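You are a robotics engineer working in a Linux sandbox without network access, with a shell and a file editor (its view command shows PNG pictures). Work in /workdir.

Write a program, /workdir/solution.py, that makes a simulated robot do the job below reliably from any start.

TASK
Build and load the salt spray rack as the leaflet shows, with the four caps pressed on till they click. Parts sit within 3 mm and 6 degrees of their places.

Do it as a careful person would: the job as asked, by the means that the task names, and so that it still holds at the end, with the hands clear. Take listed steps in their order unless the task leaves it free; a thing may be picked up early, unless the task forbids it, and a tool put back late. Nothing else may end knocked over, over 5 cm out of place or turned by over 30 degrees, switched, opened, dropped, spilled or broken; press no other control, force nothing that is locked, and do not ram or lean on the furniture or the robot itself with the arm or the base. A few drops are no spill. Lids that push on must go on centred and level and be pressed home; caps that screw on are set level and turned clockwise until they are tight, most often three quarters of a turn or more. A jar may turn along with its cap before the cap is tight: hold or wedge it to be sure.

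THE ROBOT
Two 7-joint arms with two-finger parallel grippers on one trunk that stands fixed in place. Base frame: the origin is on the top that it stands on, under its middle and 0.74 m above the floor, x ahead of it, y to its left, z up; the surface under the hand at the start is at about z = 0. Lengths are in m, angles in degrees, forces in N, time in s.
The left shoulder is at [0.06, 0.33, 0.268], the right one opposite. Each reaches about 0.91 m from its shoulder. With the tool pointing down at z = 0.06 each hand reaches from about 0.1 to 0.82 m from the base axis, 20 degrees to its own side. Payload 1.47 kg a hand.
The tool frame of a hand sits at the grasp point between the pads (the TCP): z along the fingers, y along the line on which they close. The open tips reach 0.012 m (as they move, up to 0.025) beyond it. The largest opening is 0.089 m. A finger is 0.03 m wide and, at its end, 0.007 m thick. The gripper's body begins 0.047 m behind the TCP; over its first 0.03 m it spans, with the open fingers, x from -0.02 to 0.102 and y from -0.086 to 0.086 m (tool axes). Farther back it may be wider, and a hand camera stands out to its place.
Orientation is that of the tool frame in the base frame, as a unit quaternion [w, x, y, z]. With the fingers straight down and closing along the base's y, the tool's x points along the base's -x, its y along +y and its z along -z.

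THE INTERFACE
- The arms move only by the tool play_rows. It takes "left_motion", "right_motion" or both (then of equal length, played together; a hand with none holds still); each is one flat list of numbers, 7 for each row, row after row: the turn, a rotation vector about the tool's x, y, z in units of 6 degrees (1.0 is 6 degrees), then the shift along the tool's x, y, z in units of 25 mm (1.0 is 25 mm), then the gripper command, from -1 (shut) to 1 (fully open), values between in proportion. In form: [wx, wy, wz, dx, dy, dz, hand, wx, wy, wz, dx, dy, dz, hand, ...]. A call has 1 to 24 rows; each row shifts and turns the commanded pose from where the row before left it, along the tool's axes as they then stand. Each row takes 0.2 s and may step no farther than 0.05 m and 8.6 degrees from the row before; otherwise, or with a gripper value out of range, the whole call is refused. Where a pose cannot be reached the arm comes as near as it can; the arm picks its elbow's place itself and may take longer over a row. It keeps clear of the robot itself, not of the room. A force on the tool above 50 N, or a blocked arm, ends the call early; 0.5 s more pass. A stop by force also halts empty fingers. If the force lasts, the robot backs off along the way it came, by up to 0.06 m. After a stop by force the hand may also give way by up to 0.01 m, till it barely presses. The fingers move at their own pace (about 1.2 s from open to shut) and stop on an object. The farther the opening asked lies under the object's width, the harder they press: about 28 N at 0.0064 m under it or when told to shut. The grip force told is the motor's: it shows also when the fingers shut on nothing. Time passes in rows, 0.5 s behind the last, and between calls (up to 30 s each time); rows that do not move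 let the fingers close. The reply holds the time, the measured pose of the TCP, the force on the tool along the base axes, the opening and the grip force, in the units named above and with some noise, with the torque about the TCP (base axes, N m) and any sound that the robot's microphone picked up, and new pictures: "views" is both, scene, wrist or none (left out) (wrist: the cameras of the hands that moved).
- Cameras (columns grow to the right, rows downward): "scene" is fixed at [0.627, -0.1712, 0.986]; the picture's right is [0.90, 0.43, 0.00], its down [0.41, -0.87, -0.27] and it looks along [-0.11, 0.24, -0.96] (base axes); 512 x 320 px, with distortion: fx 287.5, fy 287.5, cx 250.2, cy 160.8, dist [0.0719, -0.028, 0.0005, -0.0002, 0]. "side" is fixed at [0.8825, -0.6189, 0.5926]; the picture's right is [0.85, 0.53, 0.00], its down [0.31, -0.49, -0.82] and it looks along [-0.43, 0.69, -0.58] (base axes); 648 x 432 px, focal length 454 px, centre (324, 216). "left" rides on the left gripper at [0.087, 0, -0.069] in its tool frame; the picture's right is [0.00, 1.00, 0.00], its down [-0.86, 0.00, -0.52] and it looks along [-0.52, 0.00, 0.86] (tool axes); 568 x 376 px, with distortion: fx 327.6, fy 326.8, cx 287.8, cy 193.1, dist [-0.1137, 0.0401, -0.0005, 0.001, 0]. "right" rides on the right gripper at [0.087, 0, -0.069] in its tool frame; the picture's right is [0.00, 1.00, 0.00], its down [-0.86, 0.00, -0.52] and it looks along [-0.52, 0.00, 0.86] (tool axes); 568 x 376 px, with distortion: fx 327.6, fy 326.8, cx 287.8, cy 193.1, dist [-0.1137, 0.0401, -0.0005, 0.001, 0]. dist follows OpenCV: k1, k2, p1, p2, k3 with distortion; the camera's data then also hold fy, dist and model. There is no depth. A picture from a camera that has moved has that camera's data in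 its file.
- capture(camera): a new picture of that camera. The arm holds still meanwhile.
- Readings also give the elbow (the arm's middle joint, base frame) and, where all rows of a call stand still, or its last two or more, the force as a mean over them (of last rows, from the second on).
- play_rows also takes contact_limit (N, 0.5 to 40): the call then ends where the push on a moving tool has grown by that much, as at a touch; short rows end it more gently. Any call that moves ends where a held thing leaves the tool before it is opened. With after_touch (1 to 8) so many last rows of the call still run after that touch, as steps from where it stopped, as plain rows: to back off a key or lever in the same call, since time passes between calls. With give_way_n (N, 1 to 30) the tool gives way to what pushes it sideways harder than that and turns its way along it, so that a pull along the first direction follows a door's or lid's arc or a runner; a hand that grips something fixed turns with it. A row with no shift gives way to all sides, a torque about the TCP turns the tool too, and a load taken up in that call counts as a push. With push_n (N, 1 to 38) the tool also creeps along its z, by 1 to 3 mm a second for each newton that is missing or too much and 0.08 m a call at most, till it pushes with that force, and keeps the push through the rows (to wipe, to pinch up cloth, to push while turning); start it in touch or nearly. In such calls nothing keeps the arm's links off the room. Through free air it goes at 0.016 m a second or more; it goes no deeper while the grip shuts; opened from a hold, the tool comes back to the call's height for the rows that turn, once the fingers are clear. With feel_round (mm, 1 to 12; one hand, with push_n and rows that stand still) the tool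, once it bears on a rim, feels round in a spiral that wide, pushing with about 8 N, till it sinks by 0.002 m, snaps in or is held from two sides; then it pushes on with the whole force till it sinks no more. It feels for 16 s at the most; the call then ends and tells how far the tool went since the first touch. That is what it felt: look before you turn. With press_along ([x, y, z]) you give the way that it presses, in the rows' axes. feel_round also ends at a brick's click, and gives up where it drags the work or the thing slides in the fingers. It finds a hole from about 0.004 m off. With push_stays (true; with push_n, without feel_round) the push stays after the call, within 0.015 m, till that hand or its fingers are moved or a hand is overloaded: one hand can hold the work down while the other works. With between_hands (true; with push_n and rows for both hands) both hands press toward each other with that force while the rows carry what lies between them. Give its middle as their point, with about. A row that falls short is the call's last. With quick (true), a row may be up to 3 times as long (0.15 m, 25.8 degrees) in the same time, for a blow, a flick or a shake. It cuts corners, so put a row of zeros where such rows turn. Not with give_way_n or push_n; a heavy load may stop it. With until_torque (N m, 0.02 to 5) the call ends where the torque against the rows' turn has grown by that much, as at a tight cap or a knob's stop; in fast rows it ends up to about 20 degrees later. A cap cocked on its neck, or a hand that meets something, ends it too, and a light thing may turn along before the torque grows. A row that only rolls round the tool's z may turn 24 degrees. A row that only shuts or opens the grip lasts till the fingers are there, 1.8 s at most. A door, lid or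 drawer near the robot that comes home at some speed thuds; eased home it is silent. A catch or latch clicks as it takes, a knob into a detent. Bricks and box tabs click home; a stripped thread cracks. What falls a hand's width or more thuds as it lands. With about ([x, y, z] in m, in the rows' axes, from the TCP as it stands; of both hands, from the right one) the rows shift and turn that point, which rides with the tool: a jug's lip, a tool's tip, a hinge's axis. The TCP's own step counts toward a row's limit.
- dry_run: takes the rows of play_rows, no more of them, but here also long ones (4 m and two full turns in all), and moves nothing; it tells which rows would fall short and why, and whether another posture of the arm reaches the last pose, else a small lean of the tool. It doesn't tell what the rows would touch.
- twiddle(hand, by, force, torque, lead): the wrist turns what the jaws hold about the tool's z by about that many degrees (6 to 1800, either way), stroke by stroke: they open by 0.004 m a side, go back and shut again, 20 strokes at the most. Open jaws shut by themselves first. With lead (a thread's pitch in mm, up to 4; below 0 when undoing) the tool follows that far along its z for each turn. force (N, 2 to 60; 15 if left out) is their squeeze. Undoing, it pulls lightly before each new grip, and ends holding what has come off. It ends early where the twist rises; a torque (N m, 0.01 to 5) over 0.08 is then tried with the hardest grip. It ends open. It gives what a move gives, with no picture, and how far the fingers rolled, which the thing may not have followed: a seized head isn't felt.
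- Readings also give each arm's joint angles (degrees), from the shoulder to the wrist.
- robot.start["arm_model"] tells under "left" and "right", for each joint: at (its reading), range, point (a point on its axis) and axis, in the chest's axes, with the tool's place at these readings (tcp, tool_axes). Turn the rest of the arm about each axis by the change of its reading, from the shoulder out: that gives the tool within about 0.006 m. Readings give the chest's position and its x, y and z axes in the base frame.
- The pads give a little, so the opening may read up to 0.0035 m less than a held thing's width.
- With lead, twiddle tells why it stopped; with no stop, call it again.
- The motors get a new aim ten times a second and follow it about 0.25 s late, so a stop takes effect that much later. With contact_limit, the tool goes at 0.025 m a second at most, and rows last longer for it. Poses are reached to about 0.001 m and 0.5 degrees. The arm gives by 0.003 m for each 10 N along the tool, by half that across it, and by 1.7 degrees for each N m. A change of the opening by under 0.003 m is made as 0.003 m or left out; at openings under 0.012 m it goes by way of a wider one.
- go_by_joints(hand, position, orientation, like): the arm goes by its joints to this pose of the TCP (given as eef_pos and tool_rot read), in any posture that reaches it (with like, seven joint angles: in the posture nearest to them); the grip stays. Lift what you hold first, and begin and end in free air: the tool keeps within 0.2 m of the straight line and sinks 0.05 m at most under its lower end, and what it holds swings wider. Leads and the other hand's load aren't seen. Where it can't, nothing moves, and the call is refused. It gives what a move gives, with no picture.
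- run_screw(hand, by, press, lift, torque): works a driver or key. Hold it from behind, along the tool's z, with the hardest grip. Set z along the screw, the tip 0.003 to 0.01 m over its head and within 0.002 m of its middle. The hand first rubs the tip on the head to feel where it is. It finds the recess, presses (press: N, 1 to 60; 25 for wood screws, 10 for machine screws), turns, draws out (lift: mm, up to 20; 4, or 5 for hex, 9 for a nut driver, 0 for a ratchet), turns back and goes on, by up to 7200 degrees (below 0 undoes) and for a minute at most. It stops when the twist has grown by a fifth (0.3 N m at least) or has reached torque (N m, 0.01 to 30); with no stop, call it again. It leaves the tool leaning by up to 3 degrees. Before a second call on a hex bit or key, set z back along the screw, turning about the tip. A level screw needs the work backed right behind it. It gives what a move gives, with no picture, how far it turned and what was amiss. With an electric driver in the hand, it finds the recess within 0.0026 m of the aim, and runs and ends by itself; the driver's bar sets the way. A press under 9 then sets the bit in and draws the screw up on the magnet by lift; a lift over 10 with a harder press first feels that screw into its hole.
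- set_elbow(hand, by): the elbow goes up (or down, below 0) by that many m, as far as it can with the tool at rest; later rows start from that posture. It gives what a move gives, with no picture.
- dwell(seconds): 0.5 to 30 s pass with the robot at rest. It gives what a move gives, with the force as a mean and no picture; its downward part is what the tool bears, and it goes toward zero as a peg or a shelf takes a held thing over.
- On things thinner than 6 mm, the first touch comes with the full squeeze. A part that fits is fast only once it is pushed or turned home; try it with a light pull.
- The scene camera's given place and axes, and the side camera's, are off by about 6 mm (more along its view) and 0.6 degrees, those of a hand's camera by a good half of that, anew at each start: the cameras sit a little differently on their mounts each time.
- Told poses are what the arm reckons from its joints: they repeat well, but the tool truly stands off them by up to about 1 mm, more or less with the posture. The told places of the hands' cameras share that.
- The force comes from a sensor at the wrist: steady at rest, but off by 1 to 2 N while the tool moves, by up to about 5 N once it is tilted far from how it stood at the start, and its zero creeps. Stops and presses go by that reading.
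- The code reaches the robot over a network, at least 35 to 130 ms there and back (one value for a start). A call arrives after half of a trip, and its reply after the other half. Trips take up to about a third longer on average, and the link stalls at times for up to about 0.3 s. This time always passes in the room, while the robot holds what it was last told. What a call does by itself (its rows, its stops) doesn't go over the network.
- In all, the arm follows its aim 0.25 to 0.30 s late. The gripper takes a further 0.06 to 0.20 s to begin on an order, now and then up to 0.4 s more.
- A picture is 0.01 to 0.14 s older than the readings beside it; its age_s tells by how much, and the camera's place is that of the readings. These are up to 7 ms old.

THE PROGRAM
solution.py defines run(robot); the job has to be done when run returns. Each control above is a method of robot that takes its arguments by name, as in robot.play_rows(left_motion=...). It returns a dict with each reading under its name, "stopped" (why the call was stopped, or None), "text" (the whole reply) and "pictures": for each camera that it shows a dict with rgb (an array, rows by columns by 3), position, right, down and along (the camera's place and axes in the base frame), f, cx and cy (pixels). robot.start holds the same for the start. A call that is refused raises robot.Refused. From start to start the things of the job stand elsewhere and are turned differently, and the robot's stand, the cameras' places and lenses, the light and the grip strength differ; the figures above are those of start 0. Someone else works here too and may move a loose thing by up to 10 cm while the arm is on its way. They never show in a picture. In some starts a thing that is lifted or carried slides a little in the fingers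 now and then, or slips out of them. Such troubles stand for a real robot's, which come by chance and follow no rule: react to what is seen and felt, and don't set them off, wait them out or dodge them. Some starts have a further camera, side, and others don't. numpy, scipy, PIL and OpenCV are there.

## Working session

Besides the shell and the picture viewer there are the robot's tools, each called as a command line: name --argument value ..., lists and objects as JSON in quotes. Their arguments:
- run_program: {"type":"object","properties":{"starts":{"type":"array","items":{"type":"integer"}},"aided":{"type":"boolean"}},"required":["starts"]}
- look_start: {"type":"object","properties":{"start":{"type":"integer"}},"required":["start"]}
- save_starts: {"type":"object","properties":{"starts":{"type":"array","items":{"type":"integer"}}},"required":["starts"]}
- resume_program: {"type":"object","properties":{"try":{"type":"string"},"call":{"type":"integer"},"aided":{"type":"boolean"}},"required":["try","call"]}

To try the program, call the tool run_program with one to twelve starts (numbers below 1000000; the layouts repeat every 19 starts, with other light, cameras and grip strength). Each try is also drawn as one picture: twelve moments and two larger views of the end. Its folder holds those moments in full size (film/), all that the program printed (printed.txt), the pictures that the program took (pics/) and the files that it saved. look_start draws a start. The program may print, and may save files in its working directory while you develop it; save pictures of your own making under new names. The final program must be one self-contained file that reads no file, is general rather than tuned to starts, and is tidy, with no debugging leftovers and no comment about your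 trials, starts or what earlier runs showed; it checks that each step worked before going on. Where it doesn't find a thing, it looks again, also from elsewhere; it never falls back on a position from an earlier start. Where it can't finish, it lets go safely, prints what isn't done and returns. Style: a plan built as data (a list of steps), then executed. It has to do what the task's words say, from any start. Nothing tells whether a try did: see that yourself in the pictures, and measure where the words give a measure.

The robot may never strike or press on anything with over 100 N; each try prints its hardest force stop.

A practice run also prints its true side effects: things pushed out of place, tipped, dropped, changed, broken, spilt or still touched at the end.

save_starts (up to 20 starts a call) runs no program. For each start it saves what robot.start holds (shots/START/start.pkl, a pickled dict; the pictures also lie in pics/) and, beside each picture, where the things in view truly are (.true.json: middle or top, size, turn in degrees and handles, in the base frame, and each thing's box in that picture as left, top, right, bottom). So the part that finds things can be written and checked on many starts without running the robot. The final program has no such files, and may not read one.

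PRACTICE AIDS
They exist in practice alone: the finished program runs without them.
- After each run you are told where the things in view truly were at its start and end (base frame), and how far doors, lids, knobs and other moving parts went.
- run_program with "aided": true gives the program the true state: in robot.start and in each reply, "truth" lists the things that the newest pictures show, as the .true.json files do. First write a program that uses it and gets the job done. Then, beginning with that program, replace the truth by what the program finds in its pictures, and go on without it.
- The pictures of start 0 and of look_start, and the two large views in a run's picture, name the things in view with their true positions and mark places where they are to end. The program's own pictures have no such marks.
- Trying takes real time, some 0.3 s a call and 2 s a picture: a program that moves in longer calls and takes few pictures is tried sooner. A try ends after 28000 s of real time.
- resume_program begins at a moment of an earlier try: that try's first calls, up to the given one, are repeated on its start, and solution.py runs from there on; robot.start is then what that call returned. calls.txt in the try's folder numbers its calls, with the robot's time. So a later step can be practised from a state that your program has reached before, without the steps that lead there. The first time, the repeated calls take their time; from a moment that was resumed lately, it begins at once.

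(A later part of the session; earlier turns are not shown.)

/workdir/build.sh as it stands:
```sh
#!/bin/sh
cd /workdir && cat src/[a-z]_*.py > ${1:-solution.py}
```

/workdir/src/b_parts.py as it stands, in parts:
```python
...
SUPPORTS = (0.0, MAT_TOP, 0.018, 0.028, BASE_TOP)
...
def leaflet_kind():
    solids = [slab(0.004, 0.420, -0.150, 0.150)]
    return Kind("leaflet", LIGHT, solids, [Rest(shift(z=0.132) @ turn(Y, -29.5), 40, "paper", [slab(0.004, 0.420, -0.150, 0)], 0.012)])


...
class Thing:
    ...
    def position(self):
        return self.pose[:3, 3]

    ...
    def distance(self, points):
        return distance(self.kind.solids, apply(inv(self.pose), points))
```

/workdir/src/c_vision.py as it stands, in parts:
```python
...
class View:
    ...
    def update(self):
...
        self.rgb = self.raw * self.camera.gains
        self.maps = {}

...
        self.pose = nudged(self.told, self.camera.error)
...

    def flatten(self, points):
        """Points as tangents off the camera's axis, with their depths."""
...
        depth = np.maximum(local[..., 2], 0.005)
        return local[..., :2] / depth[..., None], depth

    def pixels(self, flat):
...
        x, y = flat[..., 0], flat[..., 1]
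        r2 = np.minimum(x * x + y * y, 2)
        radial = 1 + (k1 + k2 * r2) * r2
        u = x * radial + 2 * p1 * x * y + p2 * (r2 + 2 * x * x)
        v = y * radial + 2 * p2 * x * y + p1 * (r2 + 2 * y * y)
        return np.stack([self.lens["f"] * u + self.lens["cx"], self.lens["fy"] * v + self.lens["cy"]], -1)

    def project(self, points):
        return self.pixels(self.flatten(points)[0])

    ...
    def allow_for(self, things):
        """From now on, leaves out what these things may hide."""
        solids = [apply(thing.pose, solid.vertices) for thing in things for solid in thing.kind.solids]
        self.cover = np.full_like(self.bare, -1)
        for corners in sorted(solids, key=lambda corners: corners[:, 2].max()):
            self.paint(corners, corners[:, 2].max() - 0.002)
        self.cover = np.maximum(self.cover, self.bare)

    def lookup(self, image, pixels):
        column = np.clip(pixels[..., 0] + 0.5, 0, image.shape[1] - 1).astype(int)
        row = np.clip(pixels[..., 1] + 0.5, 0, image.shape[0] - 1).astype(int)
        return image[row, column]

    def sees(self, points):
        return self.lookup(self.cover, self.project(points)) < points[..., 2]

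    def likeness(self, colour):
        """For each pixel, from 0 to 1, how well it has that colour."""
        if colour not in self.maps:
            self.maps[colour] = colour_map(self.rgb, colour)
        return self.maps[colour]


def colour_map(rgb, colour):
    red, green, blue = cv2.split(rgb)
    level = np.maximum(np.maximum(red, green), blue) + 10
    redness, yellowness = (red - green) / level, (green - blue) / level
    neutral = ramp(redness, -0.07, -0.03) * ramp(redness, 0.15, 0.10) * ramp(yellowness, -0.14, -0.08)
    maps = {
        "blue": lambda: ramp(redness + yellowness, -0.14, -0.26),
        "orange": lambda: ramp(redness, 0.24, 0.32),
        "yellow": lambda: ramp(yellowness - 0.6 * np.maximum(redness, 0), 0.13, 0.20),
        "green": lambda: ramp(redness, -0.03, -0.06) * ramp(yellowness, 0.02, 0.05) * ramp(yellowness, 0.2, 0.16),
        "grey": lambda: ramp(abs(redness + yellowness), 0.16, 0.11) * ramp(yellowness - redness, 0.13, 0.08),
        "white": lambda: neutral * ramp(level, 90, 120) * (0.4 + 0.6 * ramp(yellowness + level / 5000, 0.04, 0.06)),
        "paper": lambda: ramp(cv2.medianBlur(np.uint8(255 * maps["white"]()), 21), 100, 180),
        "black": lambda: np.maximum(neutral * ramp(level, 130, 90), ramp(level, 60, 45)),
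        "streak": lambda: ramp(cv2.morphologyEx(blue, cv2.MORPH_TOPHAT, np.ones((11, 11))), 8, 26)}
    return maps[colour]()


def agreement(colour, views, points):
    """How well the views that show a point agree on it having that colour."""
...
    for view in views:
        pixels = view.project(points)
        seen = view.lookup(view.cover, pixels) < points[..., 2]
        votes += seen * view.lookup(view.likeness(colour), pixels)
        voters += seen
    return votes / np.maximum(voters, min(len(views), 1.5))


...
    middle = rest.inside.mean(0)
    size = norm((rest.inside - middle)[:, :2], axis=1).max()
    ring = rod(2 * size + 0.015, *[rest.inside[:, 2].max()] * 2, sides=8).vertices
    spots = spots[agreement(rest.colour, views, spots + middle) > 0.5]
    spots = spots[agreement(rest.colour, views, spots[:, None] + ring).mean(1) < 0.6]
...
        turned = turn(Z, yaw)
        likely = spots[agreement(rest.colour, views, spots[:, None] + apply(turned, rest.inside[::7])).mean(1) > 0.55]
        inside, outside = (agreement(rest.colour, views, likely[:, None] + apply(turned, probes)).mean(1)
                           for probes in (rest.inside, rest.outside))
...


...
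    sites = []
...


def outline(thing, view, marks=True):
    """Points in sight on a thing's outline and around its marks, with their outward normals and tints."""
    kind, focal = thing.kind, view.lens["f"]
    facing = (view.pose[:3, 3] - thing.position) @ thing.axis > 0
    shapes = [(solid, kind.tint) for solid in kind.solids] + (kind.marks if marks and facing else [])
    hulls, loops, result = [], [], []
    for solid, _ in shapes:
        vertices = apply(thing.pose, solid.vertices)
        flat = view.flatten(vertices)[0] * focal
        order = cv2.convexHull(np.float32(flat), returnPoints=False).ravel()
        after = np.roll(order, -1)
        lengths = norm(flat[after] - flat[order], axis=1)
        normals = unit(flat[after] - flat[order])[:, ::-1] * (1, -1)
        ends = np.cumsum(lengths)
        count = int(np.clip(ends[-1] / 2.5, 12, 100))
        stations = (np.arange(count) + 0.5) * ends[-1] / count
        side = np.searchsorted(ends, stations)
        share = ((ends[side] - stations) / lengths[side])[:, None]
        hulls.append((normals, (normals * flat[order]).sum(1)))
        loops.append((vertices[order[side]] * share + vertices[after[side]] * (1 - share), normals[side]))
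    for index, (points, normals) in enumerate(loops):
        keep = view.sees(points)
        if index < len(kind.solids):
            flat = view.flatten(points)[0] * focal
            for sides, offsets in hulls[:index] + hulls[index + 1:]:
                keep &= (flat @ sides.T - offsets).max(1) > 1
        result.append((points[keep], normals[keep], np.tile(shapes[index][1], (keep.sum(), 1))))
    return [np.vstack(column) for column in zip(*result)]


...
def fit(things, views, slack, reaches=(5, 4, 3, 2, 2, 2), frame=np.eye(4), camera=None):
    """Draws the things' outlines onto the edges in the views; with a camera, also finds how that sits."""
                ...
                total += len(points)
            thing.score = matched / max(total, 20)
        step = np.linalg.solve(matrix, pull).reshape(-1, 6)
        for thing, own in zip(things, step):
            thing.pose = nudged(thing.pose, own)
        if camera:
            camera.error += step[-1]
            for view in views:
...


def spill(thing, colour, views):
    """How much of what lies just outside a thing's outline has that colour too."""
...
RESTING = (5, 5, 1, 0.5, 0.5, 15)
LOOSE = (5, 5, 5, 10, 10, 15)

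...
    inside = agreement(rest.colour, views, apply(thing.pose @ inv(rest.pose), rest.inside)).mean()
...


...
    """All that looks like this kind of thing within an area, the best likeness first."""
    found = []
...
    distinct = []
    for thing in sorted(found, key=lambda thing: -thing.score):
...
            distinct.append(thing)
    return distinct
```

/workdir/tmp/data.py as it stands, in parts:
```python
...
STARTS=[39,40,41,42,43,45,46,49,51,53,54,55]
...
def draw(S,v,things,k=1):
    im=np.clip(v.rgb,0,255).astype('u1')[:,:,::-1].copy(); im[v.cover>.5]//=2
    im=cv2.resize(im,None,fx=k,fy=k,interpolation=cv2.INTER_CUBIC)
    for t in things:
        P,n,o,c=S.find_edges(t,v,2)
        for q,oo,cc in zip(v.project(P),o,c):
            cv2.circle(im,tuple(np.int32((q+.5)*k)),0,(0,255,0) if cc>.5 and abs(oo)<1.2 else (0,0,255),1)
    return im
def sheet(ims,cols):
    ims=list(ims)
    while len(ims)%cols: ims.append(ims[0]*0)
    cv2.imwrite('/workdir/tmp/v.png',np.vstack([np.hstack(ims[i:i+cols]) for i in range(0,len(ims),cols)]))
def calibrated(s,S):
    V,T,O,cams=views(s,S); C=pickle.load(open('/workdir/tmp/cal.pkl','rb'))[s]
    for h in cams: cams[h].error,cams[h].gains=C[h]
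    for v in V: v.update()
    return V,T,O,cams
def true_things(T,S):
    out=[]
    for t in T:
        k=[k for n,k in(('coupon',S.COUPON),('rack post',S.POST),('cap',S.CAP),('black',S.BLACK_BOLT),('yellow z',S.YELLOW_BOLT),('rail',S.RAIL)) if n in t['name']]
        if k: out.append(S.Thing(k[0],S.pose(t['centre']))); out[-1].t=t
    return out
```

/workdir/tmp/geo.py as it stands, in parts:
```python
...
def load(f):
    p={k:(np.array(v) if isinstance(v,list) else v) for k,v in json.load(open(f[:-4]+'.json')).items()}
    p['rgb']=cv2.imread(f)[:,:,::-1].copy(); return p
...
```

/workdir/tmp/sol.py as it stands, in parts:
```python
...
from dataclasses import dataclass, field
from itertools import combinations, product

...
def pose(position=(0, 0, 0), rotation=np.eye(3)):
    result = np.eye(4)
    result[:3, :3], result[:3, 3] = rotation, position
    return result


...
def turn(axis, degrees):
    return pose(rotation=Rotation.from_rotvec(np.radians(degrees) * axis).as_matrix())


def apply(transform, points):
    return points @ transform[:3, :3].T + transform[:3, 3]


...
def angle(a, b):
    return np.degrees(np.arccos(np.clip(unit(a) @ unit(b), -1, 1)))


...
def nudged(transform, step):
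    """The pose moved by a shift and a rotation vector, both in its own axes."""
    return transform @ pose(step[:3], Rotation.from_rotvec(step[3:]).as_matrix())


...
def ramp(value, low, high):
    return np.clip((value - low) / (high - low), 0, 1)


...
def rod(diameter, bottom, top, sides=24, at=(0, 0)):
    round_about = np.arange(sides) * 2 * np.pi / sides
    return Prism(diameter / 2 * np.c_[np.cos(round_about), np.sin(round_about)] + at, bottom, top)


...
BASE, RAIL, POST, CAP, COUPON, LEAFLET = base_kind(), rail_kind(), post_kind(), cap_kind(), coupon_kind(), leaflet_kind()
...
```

```bash
cd /workdir && python3 - <<'E'
c=open('/workdir/src/c_vision.py').read()
def cut(a,b,new):
    global c
    i=c.index(a); j=c.index(b,i) if b else len(c); c=c[:i]+new+c[j:]
cut('def agreement','def outline','''def agreement(colour, views, points):
    """How well the views that show a point agree on it having that colour."""
    points = np.float32(points)
    votes, voters = np.zeros(points.shape[:-1], np.float32), np.full(points.shape[:-1], 0.1, np.float32)
    for view in views:
        pixels = view.project(points)
        seen = view.lookup(view.cover, pixels) < points[..., 2]
        votes += seen * view.lookup(view.likeness(colour), pixels)
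        voters += seen
    return votes / np.maximum(voters, min(len(views), 1.5))


def guesses(rest, views, area, support):
    """Poses, each with a rough score, in which a thing may rest this way on a support within an area."""
    spots = np.stack(np.meshgrid(*(np.arange(a, b, rest.grid) for a, b in zip(*area)), [support]), -1).reshape(-1, 3)
    middle = rest.inside.mean(0)
    size = norm((rest.inside - middle)[:, :2], axis=1).max()
    ring = rod(2 * size + 0.015, *[rest.inside[:, 2].max()] * 2, sides=8).vertices
    spots = spots[agreement(rest.colour, views, spots + middle) > 0.5]
    spots = spots[agreement(rest.colour, views, spots[:, None] + ring).mean(1) < 0.6]
    for yaw in np.arange(-rest.period / 2, rest.period / 2 + 0.1, np.clip(np.degrees(1.5 * rest.grid / size), 4, 30)):
        turned = turn(Z, yaw)
        likely = spots[agreement(rest.colour, views, spots[:, None] + apply(turned, rest.inside[::7])).mean(1) > 0.55]
        inside, outside = (agreement(rest.colour, views, likely[:, None] + apply(turned, probes)).mean(1)
                           for probes in (rest.inside, rest.outside))
        for score, spot in zip(inside - outside, likely):
            if score > 0.15:
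                yield score, pose(spot) @ turned @ rest.pose


def search(kind, views, area, supports, count):
    """The likeliest sites of such things, with the best guess for each way to rest there."""
    ranked = [(score, where, rest, support) for rest, support in product(kind.rests, supports)
              for score, where in guesses(rest, views, area, support)]
    sites = []
    for score, where, rest, support in sorted(ranked, key=lambda guess: -guess[0])[:4000]:
        site = next((site for site in sites if site[0].distance(where[None, :3, 3])[0] < 3 * rest.grid), None)
        if site is None and len(sites) < count:
            sites.append((Thing(kind, where, score), {(rest, support): where}))
        elif site and score > 0.7 * site[0].score:
            site[1].setdefault((rest, support), where)
            site[1].setdefault((rest, support, np.sign(where[:3, 2] @ site[0].axis)), where)
    return [[(key[0], where) for key, where in ways.items()] for _, ways in sites]


''')
c=c.replace('''            sites.append((Thing(kind, where, score), {(rest, support): where}))
        elif site and score > 0.7 * site[0].score:
            site[1].setdefault((rest, support), where)
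            site[1].setdefault((rest, support, np.sign(where[:3, 2] @ site[0].axis)), where)
''','''            sites.append(site := (Thing(kind, where, score), {}))
        if site and score > 0.7 * site[0].score:
            site[1].setdefault((rest, support, where[:3, 2] @ site[0].axis > 0), where)
''')
cut('def detect',None,'''def settle(kind, rest, where, views, slack):
    """A guess drawn onto the pictures, scored by its edges and by its colour."""
    thing = Thing(kind, where)
    views = [view for view in views if view.sees(apply(where, kind.skin[:50])).any()]
    fit([thing], views, slack, np.linspace(2000 * rest.grid, 2, 7))
    inside = agreement(rest.colour, views, apply(thing.pose @ inv(rest.pose), rest.inside)).mean()
    thing.score *= ramp(inside - spill(thing, rest.colour, views), 0.1, 0.6)
    return thing


def detect(kind, views, area, supports=SUPPORTS, count=3):
    """All that looks like this kind of thing within an area, the best likeness first."""
    found = []
    for ways in search(kind, views, area, supports, count):
        fits = [(settle(kind, rest, where, views, RESTING), rest) for rest, where in ways]
        thing, rest = max(fits, key=lambda pair: pair[0].score)
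        leaning = settle(kind, rest, thing.pose, views, LOOSE)
        found.append(leaning if leaning.score > thing.score + 0.1 else thing)
    distinct = []
    for thing in sorted(found, key=lambda thing: -thing.score):
        if all(other.distance(apply(thing.pose, kind.skin[:200])).min() > -0.001 for other in distinct):
            distinct.append(thing)
    return distinct

''')
c=c.replace('''        local = apply(inv(self.pose), points)
''','''        local = apply(self.inverse.astype(points.dtype), points)
''').replace('''        self.pose = nudged(self.told, self.camera.error)
        self.rgb = self.raw * self.camera.gains
        self.maps = {}
''','''        self.place()
        self.rgb = self.raw * self.camera.gains
        self.maps = {}

    def place(self):
        self.pose = nudged(self.told, self.camera.error)
        self.inverse = inv(self.pose)
''').replace("view.pose = nudged(view.told, view.camera.error)","view.place()").replace('k1, k2, p1, p2, _ = self.lens["dist"]','k1, k2, p1, p2, _ = map(float, self.lens["dist"])')
open('/workdir/src/c_vision.py','w').write(c)
b=open('/workdir/src/b_parts.py').read()
b=b.replace('360, "paper"','40, "paper"')
open('/workdir/src/b_parts.py','w').write(b)
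s=open('tmp/t3.py').read()
s=s.replace(" {np.round(np.array(t.detail,float)*100)}","")
open('tmp/t3.py','w').write(s)
E
cat > tmp/t5.py <<'E'
from data import *
import sol as S,time
np.set_printoptions(precision=1,suppress=True,linewidth=200)
for s in [int(a) for a in sys.argv[1:]] or STARTS:
    V,T,O,cams=calibrated(s,S); TT=true_things(T,S); t0=time.time(); o=[]
    known=[S.Thing(S.BASE,S.pose(O+[0,0,.022]))]
    for u in TT:
        vs=[v for v in V if v.tag==u.t['name']+str(u.t['centre'])]
        if not vs: continue
        for v in vs: v.allow_for(known+[w for w in TT if w is not u and w.t['tilt']==0 and w.kind is not S.RAIL])
        F=S.detect(u.kind,vs,(u.position[:2]-.03,u.position[:2]+.03),count=2)
        if not F: o.append(u.kind.name[:3]+' NONE'); continue
        t=F[0]; o.append(f"{u.kind.name[:3]}{(t.position-u.position)*1e3}{t.score:.2f}"+(f" t{S.angle(t.axis,S.Z):.0f}/{u.t['tilt']}" if u.t['tilt'] or S.angle(t.axis,S.Z)>2 else ''))
    print(s,*o,'%.0fs'%(time.time()-t0))
E
./build.sh tmp/sol.py
export OMP_NUM_THREADS=1 OPENBLAS_NUM_THREADS=1; python3 tmp/t5.py | sed 's/  */ /g; s/\[ /[/g' > tmp/o1.txt & python3 tmp/t3.py 40 42 45 46 51 53 > tmp/o2.txt; wait; cat tmp/o1.txt tmp/o2.txt
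```

```text
39 cou[0.9 0.8 -0.5]0.87 pos[1.3 0. 0.1]0.99 yel[-0.5 0.5 -0.7]0.89 bla[0.6 0.2 0.2]0.85 yel[0.3 0.5 0.6]0.83 bla[0.7 0.2 0.1]0.80 cap[0.6 -0.3 -0.2]1.00 cap[0.6 0.5 1.7]1.00 cap[0.3 -0.4 -0.9]1.00 t0/180 cap[0.9 -0.1 0.3]1.00 3s
40 cou[0.2 0. -1. ]0.89 pos[-0.4 0.1 -2.1]0.94 yel[-0.1 -0.3 -0.1]0.53 bla[-0.3 -0.8 -0.4]0.81 yel[0.4 -0.2 -0.5]0.54 t87/85 bla[-0.3 -0.6 -0.2]0.81 cap[-0.3 -0.6 -0.7]0.97 cap[0.4 -0. -0.3]1.00 cap[-0. 0.1 -0.8]1.00 3s
41 cou[0.2 -0.3 -0.2]0.77 pos[-0.1 0.3 -1. ]0.95 yel[-0.1 -0.1 -0. ]0.46 yel[-0. -0.3 -0.1]0.79 bla[-0.3 -0.3 0.4]0.81 cap[0.4 -0.4 -0.6]0.97 t88/86 2s
42 cou[-0.3 0.2 0.6]0.64 pos[-0.4 -0.3 -2.3]0.92 yel[-0.1 0.2 0.5]0.39 bla[-0.5 0.3 0.8]0.72 bla[-0.6 -0. 0.3]0.70 cap[1.1 -1.1 3.8]0.62 t8/86 cap[-0.4 0.1 -1.2]0.99 cap[-0.4 0.2 -1. ]1.00 cap[-0.7 0.2 -1.4]0.99 2s
43 cou[0.3 -0. -0.4]0.91 pos[-0.4 0.5 -1. ]0.93 yel[-0.5 0.1 0.3]0.73 yel[-0.4 0.2 0.9]0.72 bla[-0.3 -0.2 0.3]0.82 cap[-0.1 0.4 -0.6]1.00 cap[-0.4 0.5 -1.2]1.00 cap[0. 0.1 -0.5]1.00 cap[-0.6 0.4 -1.2]1.00 2s
45 cou[-1.5 0.1 0.5]0.72 pos[-0.8 -0.3 -1. ]0.93 yel[-0.4 0.6 1.3]0.74 bla[-0. 0.3 0.3]0.67 t85/85 yel[-0.6 0.2 0.2]0.68 bla[0.1 0.2 0.7]0.67 cap[0.4 -1. 0.2]0.99 cap[-0.3 -0.8 0.4]0.99 cap[-0.7 -0.3 0.2]1.00 cap[-0.5 -0.6 -0.4]1.00 3s
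46 cou[1.9 0.3 -0.2]0.92 pos[0.4 -0.4 -0.9]0.96 yel[1.9 0.2 0.4]0.52 bla[1. 0.3 0.2]0.81 yel[1.3 0.2 0.2]0.77 bla[1.2 0.2 -0.3]0.78 t85/85 cap[0.6 -0.3 0.6]1.00 cap[0.2 -0.3 -0.6]1.00 cap[0.2 -0.4 -0.3]1.00 2s
49 cou[0.6 0.6 0.1]0.89 pos[0.2 0.5 -0.8]0.93 yel[-0.3 0.1 -0.2]0.44 bla[-0. 0. 0.6]0.72 yel[-0.1 0.6 0.6]0.64 bla[-0.4 0.3 0.1]0.66 cap[0.1 0.5 -0.7]1.00 cap[-0.1 0.3 -0.6]1.00 cap[0. 0.3 -0.3]0.99 cap[-0.2 0.4 -1.4]1.00 3s
51 cou[-0.4 -0. 0.4]0.79 pos[-0.3 0.2 -0.6]0.94 yel[-0.6 -0. 0.4]0.45 bla[-0.6 -0.5 1. ]0.69 yel[-1.2 0.4 0.6]0.55 bla[-0.7 -0.5 0.3]0.83 cap[-0.1 -0.5 0.5]0.97 cap[-0.2 -0.3 -0.2]0.98 cap[-0.1 -0.1 -0.4]0.96 3s
53 cou[0.2 0. -0.8]0.72 pos[0.3 0.4 -1.4]0.84 yel[-0.8 1. 0.4]0.50 t3/0 yel[-0.3 0.4 1. ]0.79 bla[-0.1 0.3 0.4]0.78 cap[0.5 -0.4 -1.1]0.99 cap[0.3 -0.1 -1.2]1.00 cap[0.2 -0.3 -0.9]0.95 2s
54 cou[-0.2 0.8 -0.5]0.88 pos[-0.2 -0.3 -0.3]0.95 yel[-0.8 0.7 0.5]0.77 bla[-0.5 0.2 0.6]0.78 bla[-0.2 0.1 0.7]0.77 t85/85 cap[-0.4 -0.6 0. ]1.00 cap[-0.3 -0.4 -0.2]1.00 cap[-0.4 -0.5 -0.1]1.00 2s
55 cou[0.3 0.6 -0.9]0.92 pos[-0. 0.3 -0.8]0.94 yel[-0.4 0.2 0.2]0.77 bla[-0.2 -0.1 -0. ]0.83 yel[-0.6 0.1 -0.2]0.77 bla[-0.5 -0.8 -0.3]0.70 cap[0.3 0.1 -0.3]1.00 cap[-0. 0.1 -0.6]1.00 cap[-0.6 0. -0.5]1.00 cap[0. 0.2 -0.5]1.00 3s
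40 leaf [-296. -246.  132.] -2.6 29.5 0.0 | pos 0.81 0.81 0.78 x x | cap 0.92 0.89 0.78 0.58 | yel 0.50 0.34 x | bla 0.92 0.81 x | cou 0.60 x 71s
42 leaf [-312.  254.  132.] -0.3 29.5 0.0 | pos 0.74 0.74 0.68 0.67 x | cap 0.94 0.93 0.83 0.64 | yel 0.40 0.40 x | bla 0.78 0.57 x | cou [X0.41 [ 234. -447.   44.] t0] x 85s
45 leaf [-299. -266.  132.] -1.6 29.3 0.0 | pos 0.63 0.63 0.58 x x | cap 0.93 0.80 0.75 0.69 | yel 0.51 0.47 x | bla 0.78 0.71 x | cou x x 69s
46 leaf [-330.  281.  132.] -9.8 29.4 0.0 | pos 0.77 0.76 0.72 x x | cap 0.93 0.90 0.89 0.77 | yel 0.78 0.56 x | bla 0.83 0.78 | cou 0.74 x 66s
51 leaf [-299.  272.  132.] -8.2 29.6 0.0 | pos 0.85 0.84 0.82 x x | cap 0.97 0.97 0.96 [X0.44 [ 382. -366.   15.] t0] | yel 0.73 0.47 x | bla 0.80 0.79 x | cou 0.46 [X0.44 [ 305. -521.   45.] t0] 69s
53 leaf [-296. -256.  133.] -1.2 29.5 0.0 | pos 0.73 0.72 0.72 0.59 x | cap 0.96 0.96 0.89 0.84 | yel 0.61 0.47 x | bla 0.78 0.73 x | cou 0.42 x 79s
```

```bash
cd /workdir && python3 - <<'E'
c=open('/workdir/src/c_vision.py').read()
def cut(a,b,new):
    global c
    i=c.index(a); j=c.index(b,i) if b else len(c); c=c[:i]+new+c[j:]
cut('def agreement','def outline','''def agreement(colour, views, points):
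    """How well the views agree that a point has that colour: one half where none shows it."""
    points = np.float32(points)
    votes, voters = np.full(points.shape[:-1], 0.4, np.float32), np.full(points.shape[:-1], 0.8, np.float32)
    for view in views:
        pixels = view.project(points)
        seen = view.lookup(view.cover, pixels) < points[..., 2]
        votes += seen * view.lookup(view.likeness(colour), pixels)
        voters += seen
    return votes / voters


def guesses(rest, views, area, support):
    """Poses, each with a rough score, in which a thing may rest this way on a support within an area."""
    spots = np.stack(np.meshgrid(*(np.arange(a, b, rest.grid) for a, b in zip(*area)), [support]), -1).reshape(-1, 3)
    middle = rest.inside.mean(0)
    size = norm((rest.inside - middle)[:, :2], axis=1).max()
    ring = rod(2 * size + 0.015, *[rest.inside[:, 2].max()] * 2, sides=8).vertices
    here = agreement(rest.colour, views, spots + middle)
    spots, here = spots[here > 0.58], here[here > 0.58]
    contrast = here - agreement(rest.colour, views, spots[:, None] + ring).mean(1)
    spots = spots[np.argsort(-contrast)[:min((contrast > 0.15).sum(), 1500)]]
    for yaw in np.arange(-rest.period / 2, rest.period / 2 + 0.1, np.clip(np.degrees(1.5 * rest.grid / size), 4, 15)):
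        turned = turn(Z, yaw)
        likely = spots[agreement(rest.colour, views, spots[:, None] + apply(turned, rest.inside[::7])).mean(1) > 0.58]
        inside, outside = (agreement(rest.colour, views, likely[:, None] + apply(turned, probes)).mean(1)
                           for probes in (rest.inside, rest.outside))
        for score, spot in zip(inside - outside, likely):
            if score > 0.12:
                yield score, pose(spot) @ turned @ rest.pose


def search(kind, views, area, supports, count):
    """The likeliest sites of such things, each with the best guesses for the ways to rest there."""
    ranked = sorted(((score, where, rest, support) for rest, support in product(kind.rests, supports)
                     for score, where in guesses(rest, views, area, support)), key=lambda guess: -guess[0])
    for _ in range(count):
        if not ranked:
            return
        best, first, rest, _ = ranked[0]
        skins = np.vstack([apply(guess[1], kind.skin[:12]) for guess in ranked])
        same = Thing(kind, first).distance(skins).reshape(-1, 12).mean(1) < 2.5 * rest.grid
        ways = {}
        for score, where, rest, support in compress(ranked, same):
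            if score > 0.7 * best and len(ways) < 8:
                ways.setdefault((rest, support, round(angle(where[:3, 2], first[:3, 2]) / 60)), (rest, where))
        yield list(ways.values())
        ranked = list(compress(ranked, ~same))


''')
c=c.replace("ramp(inside - spill(thing, rest.colour, views), 0.1, 0.6)","ramp(inside - spill(thing, rest.colour, views), 0.1, 0.6) * (1 if len(views) > 1 else 0.5)")
open('/workdir/src/c_vision.py','w').write(c)
E
sed -i 's/import combinations, product/import combinations, compress, product/' src/a_geometry.py
./build.sh tmp/sol.py
export OMP_NUM_THREADS=1 OPENBLAS_NUM_THREADS=1; (python3 tmp/t5.py 41 42| sed 's/  */ /g; s/\[ /[/g'; python3 -m cProfile -s tottime tmp/t3.py 41 | head -22|cut -c1-170) > tmp/o1.txt & python3 tmp/t3.py 40 42 45 46 51 53 > tmp/o2.txt; wait; cat tmp/o1.txt tmp/o2.txt
```

```text
41 cou[0.2 -0.3 -0.2]0.60 pos[-0.1 0.2 -0.8]0.95 yel[0.1 -0.1 0.1]0.30 yel[-0.1 -0.3 -0.1]0.80 bla[-0.3 -0.3 0.4]0.81 cap[0.3 -0.4 -0.4]0.88 t90/86 2s
42 cou[-0.3 0.2 0.6]0.52 pos[-0.4 -0.4 -1.6]0.94 yel[-0.1 0.2 0.5]0.38 bla[-0.5 0.3 0.8]0.72 bla[-0.6 -0. 0.3]0.71 cap[-0.4 -0.3 -1.2]0.64 t102/86 cap[-0.4 0.1 -1.2]0.99 cap[-0.4 0.2 -1. ]1.00 cap[-0.7 0.2 -1.4]0.99 2s
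         703428 function calls (688306 primitive calls) in 1.673 seconds

   Ordered by: internal time

   ncalls  tottime  percall  cumtime  percall filename:lineno(function)
       30    0.223    0.007    0.223    0.007 {imread}
      728    0.180    0.000    0.201    0.000 sol.py:314(lookup)
       60    0.070    0.001    0.075    0.001 sol.py:271(update)
      586    0.067    0.000    0.078    0.000 sol.py:286(pixels)
      586    0.066    0.000    0.130    0.000 sol.py:280(flatten)
      864    0.065    0.000    0.065    0.000 sol.py:34(apply)
     6216    0.059    0.000    0.102    0.000 function_base.py:26(linspace)
       30    0.046    0.002    0.046    0.002 {GaussianBlur}
     7052    0.044    0.000    0.044    0.000 {method 'reduce' of 'numpy.ufunc' objects}
      363    0.043    0.000    0.043    0.000 {built-in method marshal.loads}
       14    0.043    0.003    0.043    0.003 {medianBlur}
    64/61    0.038    0.001    0.041    0.001 {built-in method _imp.create_dynamic}
       38    0.032    0.001    0.066    0.002 sol.py:80(distance)
      147    0.031    0.000    0.031    0.000 {method 'copy' of 'numpy.ndarray' objects}
        8    0.021    0.003    0.088    0.011 sol.py:117(scatter)
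       14    0.021    0.001    0.021    0.001 {split}
      395    0.020    0.000    0.020    0.000 {built-in method numpy.asarray}
40 leaf [-296. -246.  132.] -2.6 29.5 0.0 | pos 0.82 0.82 0.81 0.78 x | cap 0.95 0.89 0.78 0.58 | yel 0.48 0.31 x | bla 0.92 0.81 x | cou 0.56 x 26sTraceback (most recent call last):
  File "/workdir/tmp/t3.py", line 14, in <module>
    print(s,'leaf',((L[0].position-O)*1e3).round(),np.degrees(np.arctan2(L[0].pose[1,0],L[0].pose[0,0])).round(1),S.angle(L[0].axis,S.Z).round(1),round(L[0].score,2),end=' ')
                     ~^^^
IndexError: list index out of range
```

```bash
cd /workdir && python3 - <<'E'
c=open('/workdir/src/c_vision.py').read()
c=c.replace('''ramp(cv2.medianBlur(np.uint8(255 * maps["white"]()), 21), 100, 180),''','''cv2.morphologyEx(cv2.medianBlur(ramp(maps["white"](), 0.5, 0.8), 5), cv2.MORPH_CLOSE, np.ones((41, 41))),''')
open('/workdir/src/c_vision.py','w').write(c)
E
./build.sh tmp/sol.py
cat > tmp/t6.py <<'E'
from data import *
import sol as S,time
np.set_printoptions(precision=1,suppress=True,linewidth=200)
ims=[]
for s in STARTS:
    V,T,O,cams=calibrated(s,S); sv=[v for v in V if v.tag=='survey']
    L=S.detect(S.LEAFLET,sv,((.1,-.3),(.45,.3)),(0,),3)
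    G=sorted(S.guesses(S.LEAFLET.rests[0],sv,((.1,-.3),(.45,.3)),0),key=lambda g:-g[0])
    print(s,[(((t.position-O)*1e3).round()[:2].tolist(),round(float(t.score),2)) for t in L],len(G),[(round(float(a),2),((b[:2,3]-O[:2])*1e3).round().tolist()) for a,b in G[:2]])
    if s in(46,53):
        for i in (1,4,5,12): v=sv[i]; ims.append(cv2.resize(draw(S,v,L[:1]),None,fx=.7,fy=.7))
        for i in (1,4,5,12): ims.append(cv2.resize(np.uint8(255*np.dstack([sv[i].likeness('paper')]*3)),None,fx=.7,fy=.7))
sheet(ims,4)
E
OMP_NUM_THREADS=1 python3 tmp/t6.py
```

```text
39 [([-181.0, -4.0], 0.41)] 449 [(0.35, [-184.0, 2.0]), (0.34, [-184.0, -10.0])]
40 [([-173.0, 9.0], 0.34)] 509 [(0.34, [-172.0, 0.0]), (0.34, [-184.0, 12.0])]
41 [([-174.0, -9.0], 0.44)] 485 [(0.33, [-182.0, -10.0]), (0.32, [-170.0, -10.0])]
42 [([-176.0, -43.0], 0.39), ([-286.0, -34.0], 0.0)] 352 [(0.36, [-172.0, -36.0]), (0.33, [-172.0, -48.0])]
43 [([-188.0, -9.0], 0.36)] 434 [(0.34, [-184.0, -8.0]), (0.32, [-196.0, -8.0])]
45 [([-178.0, 28.0], 0.28)] 395 [(0.34, [-184.0, 24.0]), (0.31, [-172.0, 24.0])]
46 [([-179.0, 56.0], 0.23)] 389 [(0.29, [-172.0, 50.0]), (0.28, [-184.0, 50.0])]
49 [([-184.0, -25.0], 0.37)] 384 [(0.35, [-184.0, -20.0]), (0.34, [-184.0, -20.0])]
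51 [([-191.0, -12.0], 0.05)] 344 [(0.28, [-186.0, -8.0]), (0.28, [-186.0, -8.0])]
53 [([-187.0, -7.0], 0.16)] 380 [(0.31, [-182.0, -10.0]), (0.28, [-182.0, 2.0])]
54 [([-189.0, 17.0], 0.46)] 485 [(0.36, [-186.0, 16.0]), (0.35, [-198.0, 16.0])]
55 [([-176.0, 21.0], 0.59), ([-261.0, 5.0], 0.0)] 508 [(0.34, [-186.0, 18.0]), (0.32, [-186.0, 30.0])]
```

```bash
cd /workdir
cat > tmp/t7.py <<'E'
from data import *
import sol as S
np.set_printoptions(precision=3,suppress=True,linewidth=200)
rows=[]
for s in STARTS:
    V,T,O,cams=views(s,S); M=json.load(open(f'runs/007_start{s}/meta.json'))
    for v,m in zip(V,M):
        sh=np.array([.06,.33 if m['hand']=='left' else -.33,.268]); p=v.tool[:3,3]; z=v.tool[:3,2]
        w=p-.247*z; az=np.arctan2(*(w-sh)[1::-1]); out=np.array([np.cos(az),np.sin(az),0]); x=v.tool[:3,0]
        tw=np.degrees(np.arctan2(np.cross(out,x)@z,out@x))
        w5=w-.076*out; d=np.linalg.norm(w5-sh); a,b=.2977,.3512
        el=np.arctan2(w5[2]-sh[2],np.hypot(*(w5-sh)[:2]))+np.arccos(np.clip((a*a+d*d-b*b)/(2*a*d),-1,1))
        E=sh+a*(np.cos(el)*out+np.sin(el)*S.Z); e=np.array(m['elbow'])-E
        rows.append([m['hand']=='left',d,tw,m['J'][6]-tw,e@out,e@np.cross(S.Z,out),e[2],m['elbow'][2]])
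R=np.array(rows,float)
for h in (0,1):
    for lo,hi in((0,.35),(.35,.45),(.45,.55),(.55,.6),(.6,.7)):
        r=R[(R[:,0]==h)&(R[:,1]>lo)&(R[:,1]<=hi)]
        if len(r): print(h,lo,len(r),'J7-tw',r[:,3].min().round(),r[:,3].max().round(),'e min',r[:,4:].min(0),'max',r[:,4:].max(0))
r=R[R[:,0]==0]; print(np.corrcoef(r[:,2],r[:,3])[0,1], R[:,2].min(),R[:,2].max(), (R[:,2]+R[:,3]).min(),(R[:,2]+R[:,3]).max())
E
python3 tmp/t7.py; grep -h -i -E "moved|slid|left the" runs/006_*/printed.txt | cut -c1-150 | head -20
```

```text
0 0 13 J7-tw -43.0 52.0 e min [ 0.002 -0.285 -0.22   0.344] max [ 0.081  0.245 -0.007  0.558]
0 0.35 69 J7-tw -29.0 48.0 e min [-0.    -0.265 -0.198  0.366] max [ 0.096  0.164 -0.     0.564]
0 0.45 77 J7-tw -29.0 43.0 e min [-0.    -0.23  -0.17   0.373] max [ 0.059  0.155 -0.     0.563]
0 0.55 22 J7-tw -21.0 33.0 e min [ 0.002 -0.165 -0.121  0.364] max [ 0.031  0.102 -0.003  0.515]
0 0.6 11 J7-tw -15.0 24.0 e min [ 0.001 -0.105 -0.072  0.359] max [ 0.018  0.06  -0.006  0.468]
1 0 33 J7-tw -157.0 124.0 e min [ 0.    -0.202 -0.162  0.331] max [0.126 0.282 0.    0.562]
1 0.35 68 J7-tw -148.0 209.0 e min [-0.    -0.205 -0.109  0.455] max [0.078 0.227 0.    0.566]
1 0.45 46 J7-tw -147.0 260.0 e min [-0.001 -0.142 -0.051  0.485] max [0.023 0.127 0.001 0.564]
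1 0.55 30 J7-tw -146.0 257.0 e min [-0.    -0.106 -0.039  0.444] max [ 0.011  0.014 -0.     0.514]
1 0.6 17 J7-tw -114.0 94.0 e min [-0.001 -0.026 -0.008  0.343] max [0.002 0.016 0.003 0.472]
-0.24801903195652503 -131.5505812509442 123.56194722875018 -107.5 128.7
```

```bash
cd /workdir && cat >> tmp/t7.py <<'E'
V,T,O,cams=views(39,S); M=json.load(open(f'runs/007_start39/meta.json'))
for r,m,v in zip(R,M,V): print(m['hand'][0],v.tool[:3,3].round(2),'tw',r[2].round(),np.round(m['J']).astype(int),np.round(m['elbow'],2))
E
python3 tmp/t7.py | tail -n 30 | awk 'NR<8 || NR>17'
```

```text
r [ 0.64 -0.3   0.29] tw 3.0 [134 -47 -98  76 -47  94  29] [ 0.25 -0.45  0.46]
r [ 0.44 -0.33  0.29] tw 0.0 [ 83 -52 -58 122 -42  91  38] [ 0.08 -0.55  0.47]
r [ 0.47 -0.27  0.29] tw -81.0 [108 -63 -61 114 -53 102 -37] [ 0.18 -0.55  0.42]
r [ 0.41 -0.38  0.16] tw -88.0 [ 82 -79 -68 140 -66  95 -36] [ 0.07 -0.62  0.34]
r [ 0.42 -0.39  0.16] tw 10.0 [ 74 -63 -70 140 -58  81  56] [ 0.04 -0.59  0.42]
r [ 0.58 -0.27  0.16] tw -74.0 [121 -69 -84 106 -68  90 -32] [ 0.24 -0.54  0.38]
r [ 0.58 -0.28  0.16] tw 25.0 [120 -57 -92 106 -58  80  62] [ 0.23 -0.52  0.42]
l [0.64 0.2  0.29] tw -13.0 [ 35  27 -32  74  14  83   5] [0.22 0.25 0.51]
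l [0.44 0.23 0.29] tw -15.0 [ 47 -19 -28 123  -9  74  23] [0.04 0.38 0.56]
l [0.47 0.17 0.29] tw 68.0 [ 58  -9 -35 114  -5  73 -64] [0.08 0.35 0.56]
l [0.43 0.1  0.2 ] tw 48.0 [ 61  -5 -28 126  -2  58 -46] [0.09 0.32 0.56]
l [0.45 0.12 0.2 ] tw -48.0 [ 51  -5 -23 126  -2  58  50] [0.09 0.32 0.56]
l [0.44 0.17 0.2 ] tw 57.0 [ 52 -10 -29 131  -5  58 -53] [0.08 0.35 0.56]
l [0.46 0.2  0.2 ] tw -39.0 [ 44  -9 -25 130  -4  58  42] [0.08 0.34 0.56]
l [0.61 0.09 0.2 ] tw 56.0 [ 37  27 -17  86   8  68 -62] [0.21 0.24 0.5 ]
l [0.62 0.12 0.2 ] tw -41.0 [ 46  31 -33  84  18  70  30] [0.21 0.22 0.5 ]
l [0.63 0.15 0.2 ] tw 62.0 [ 31  28 -17  85   9  68 -67] [0.22 0.25 0.5 ]
l [0.65 0.17 0.2 ] tw -35.0 [ 40  32 -34  82  18  71  24] [0.23 0.23 0.49]
l [0.4  0.23 0.21] tw 63.0 [ 50 -25 -30 141 -14  62 -51] [0.03 0.41 0.55]
l [0.42 0.26 0.21] tw -31.0 [ 31 -20 -18 139  -7  60  37] [0.02 0.37 0.56]
```

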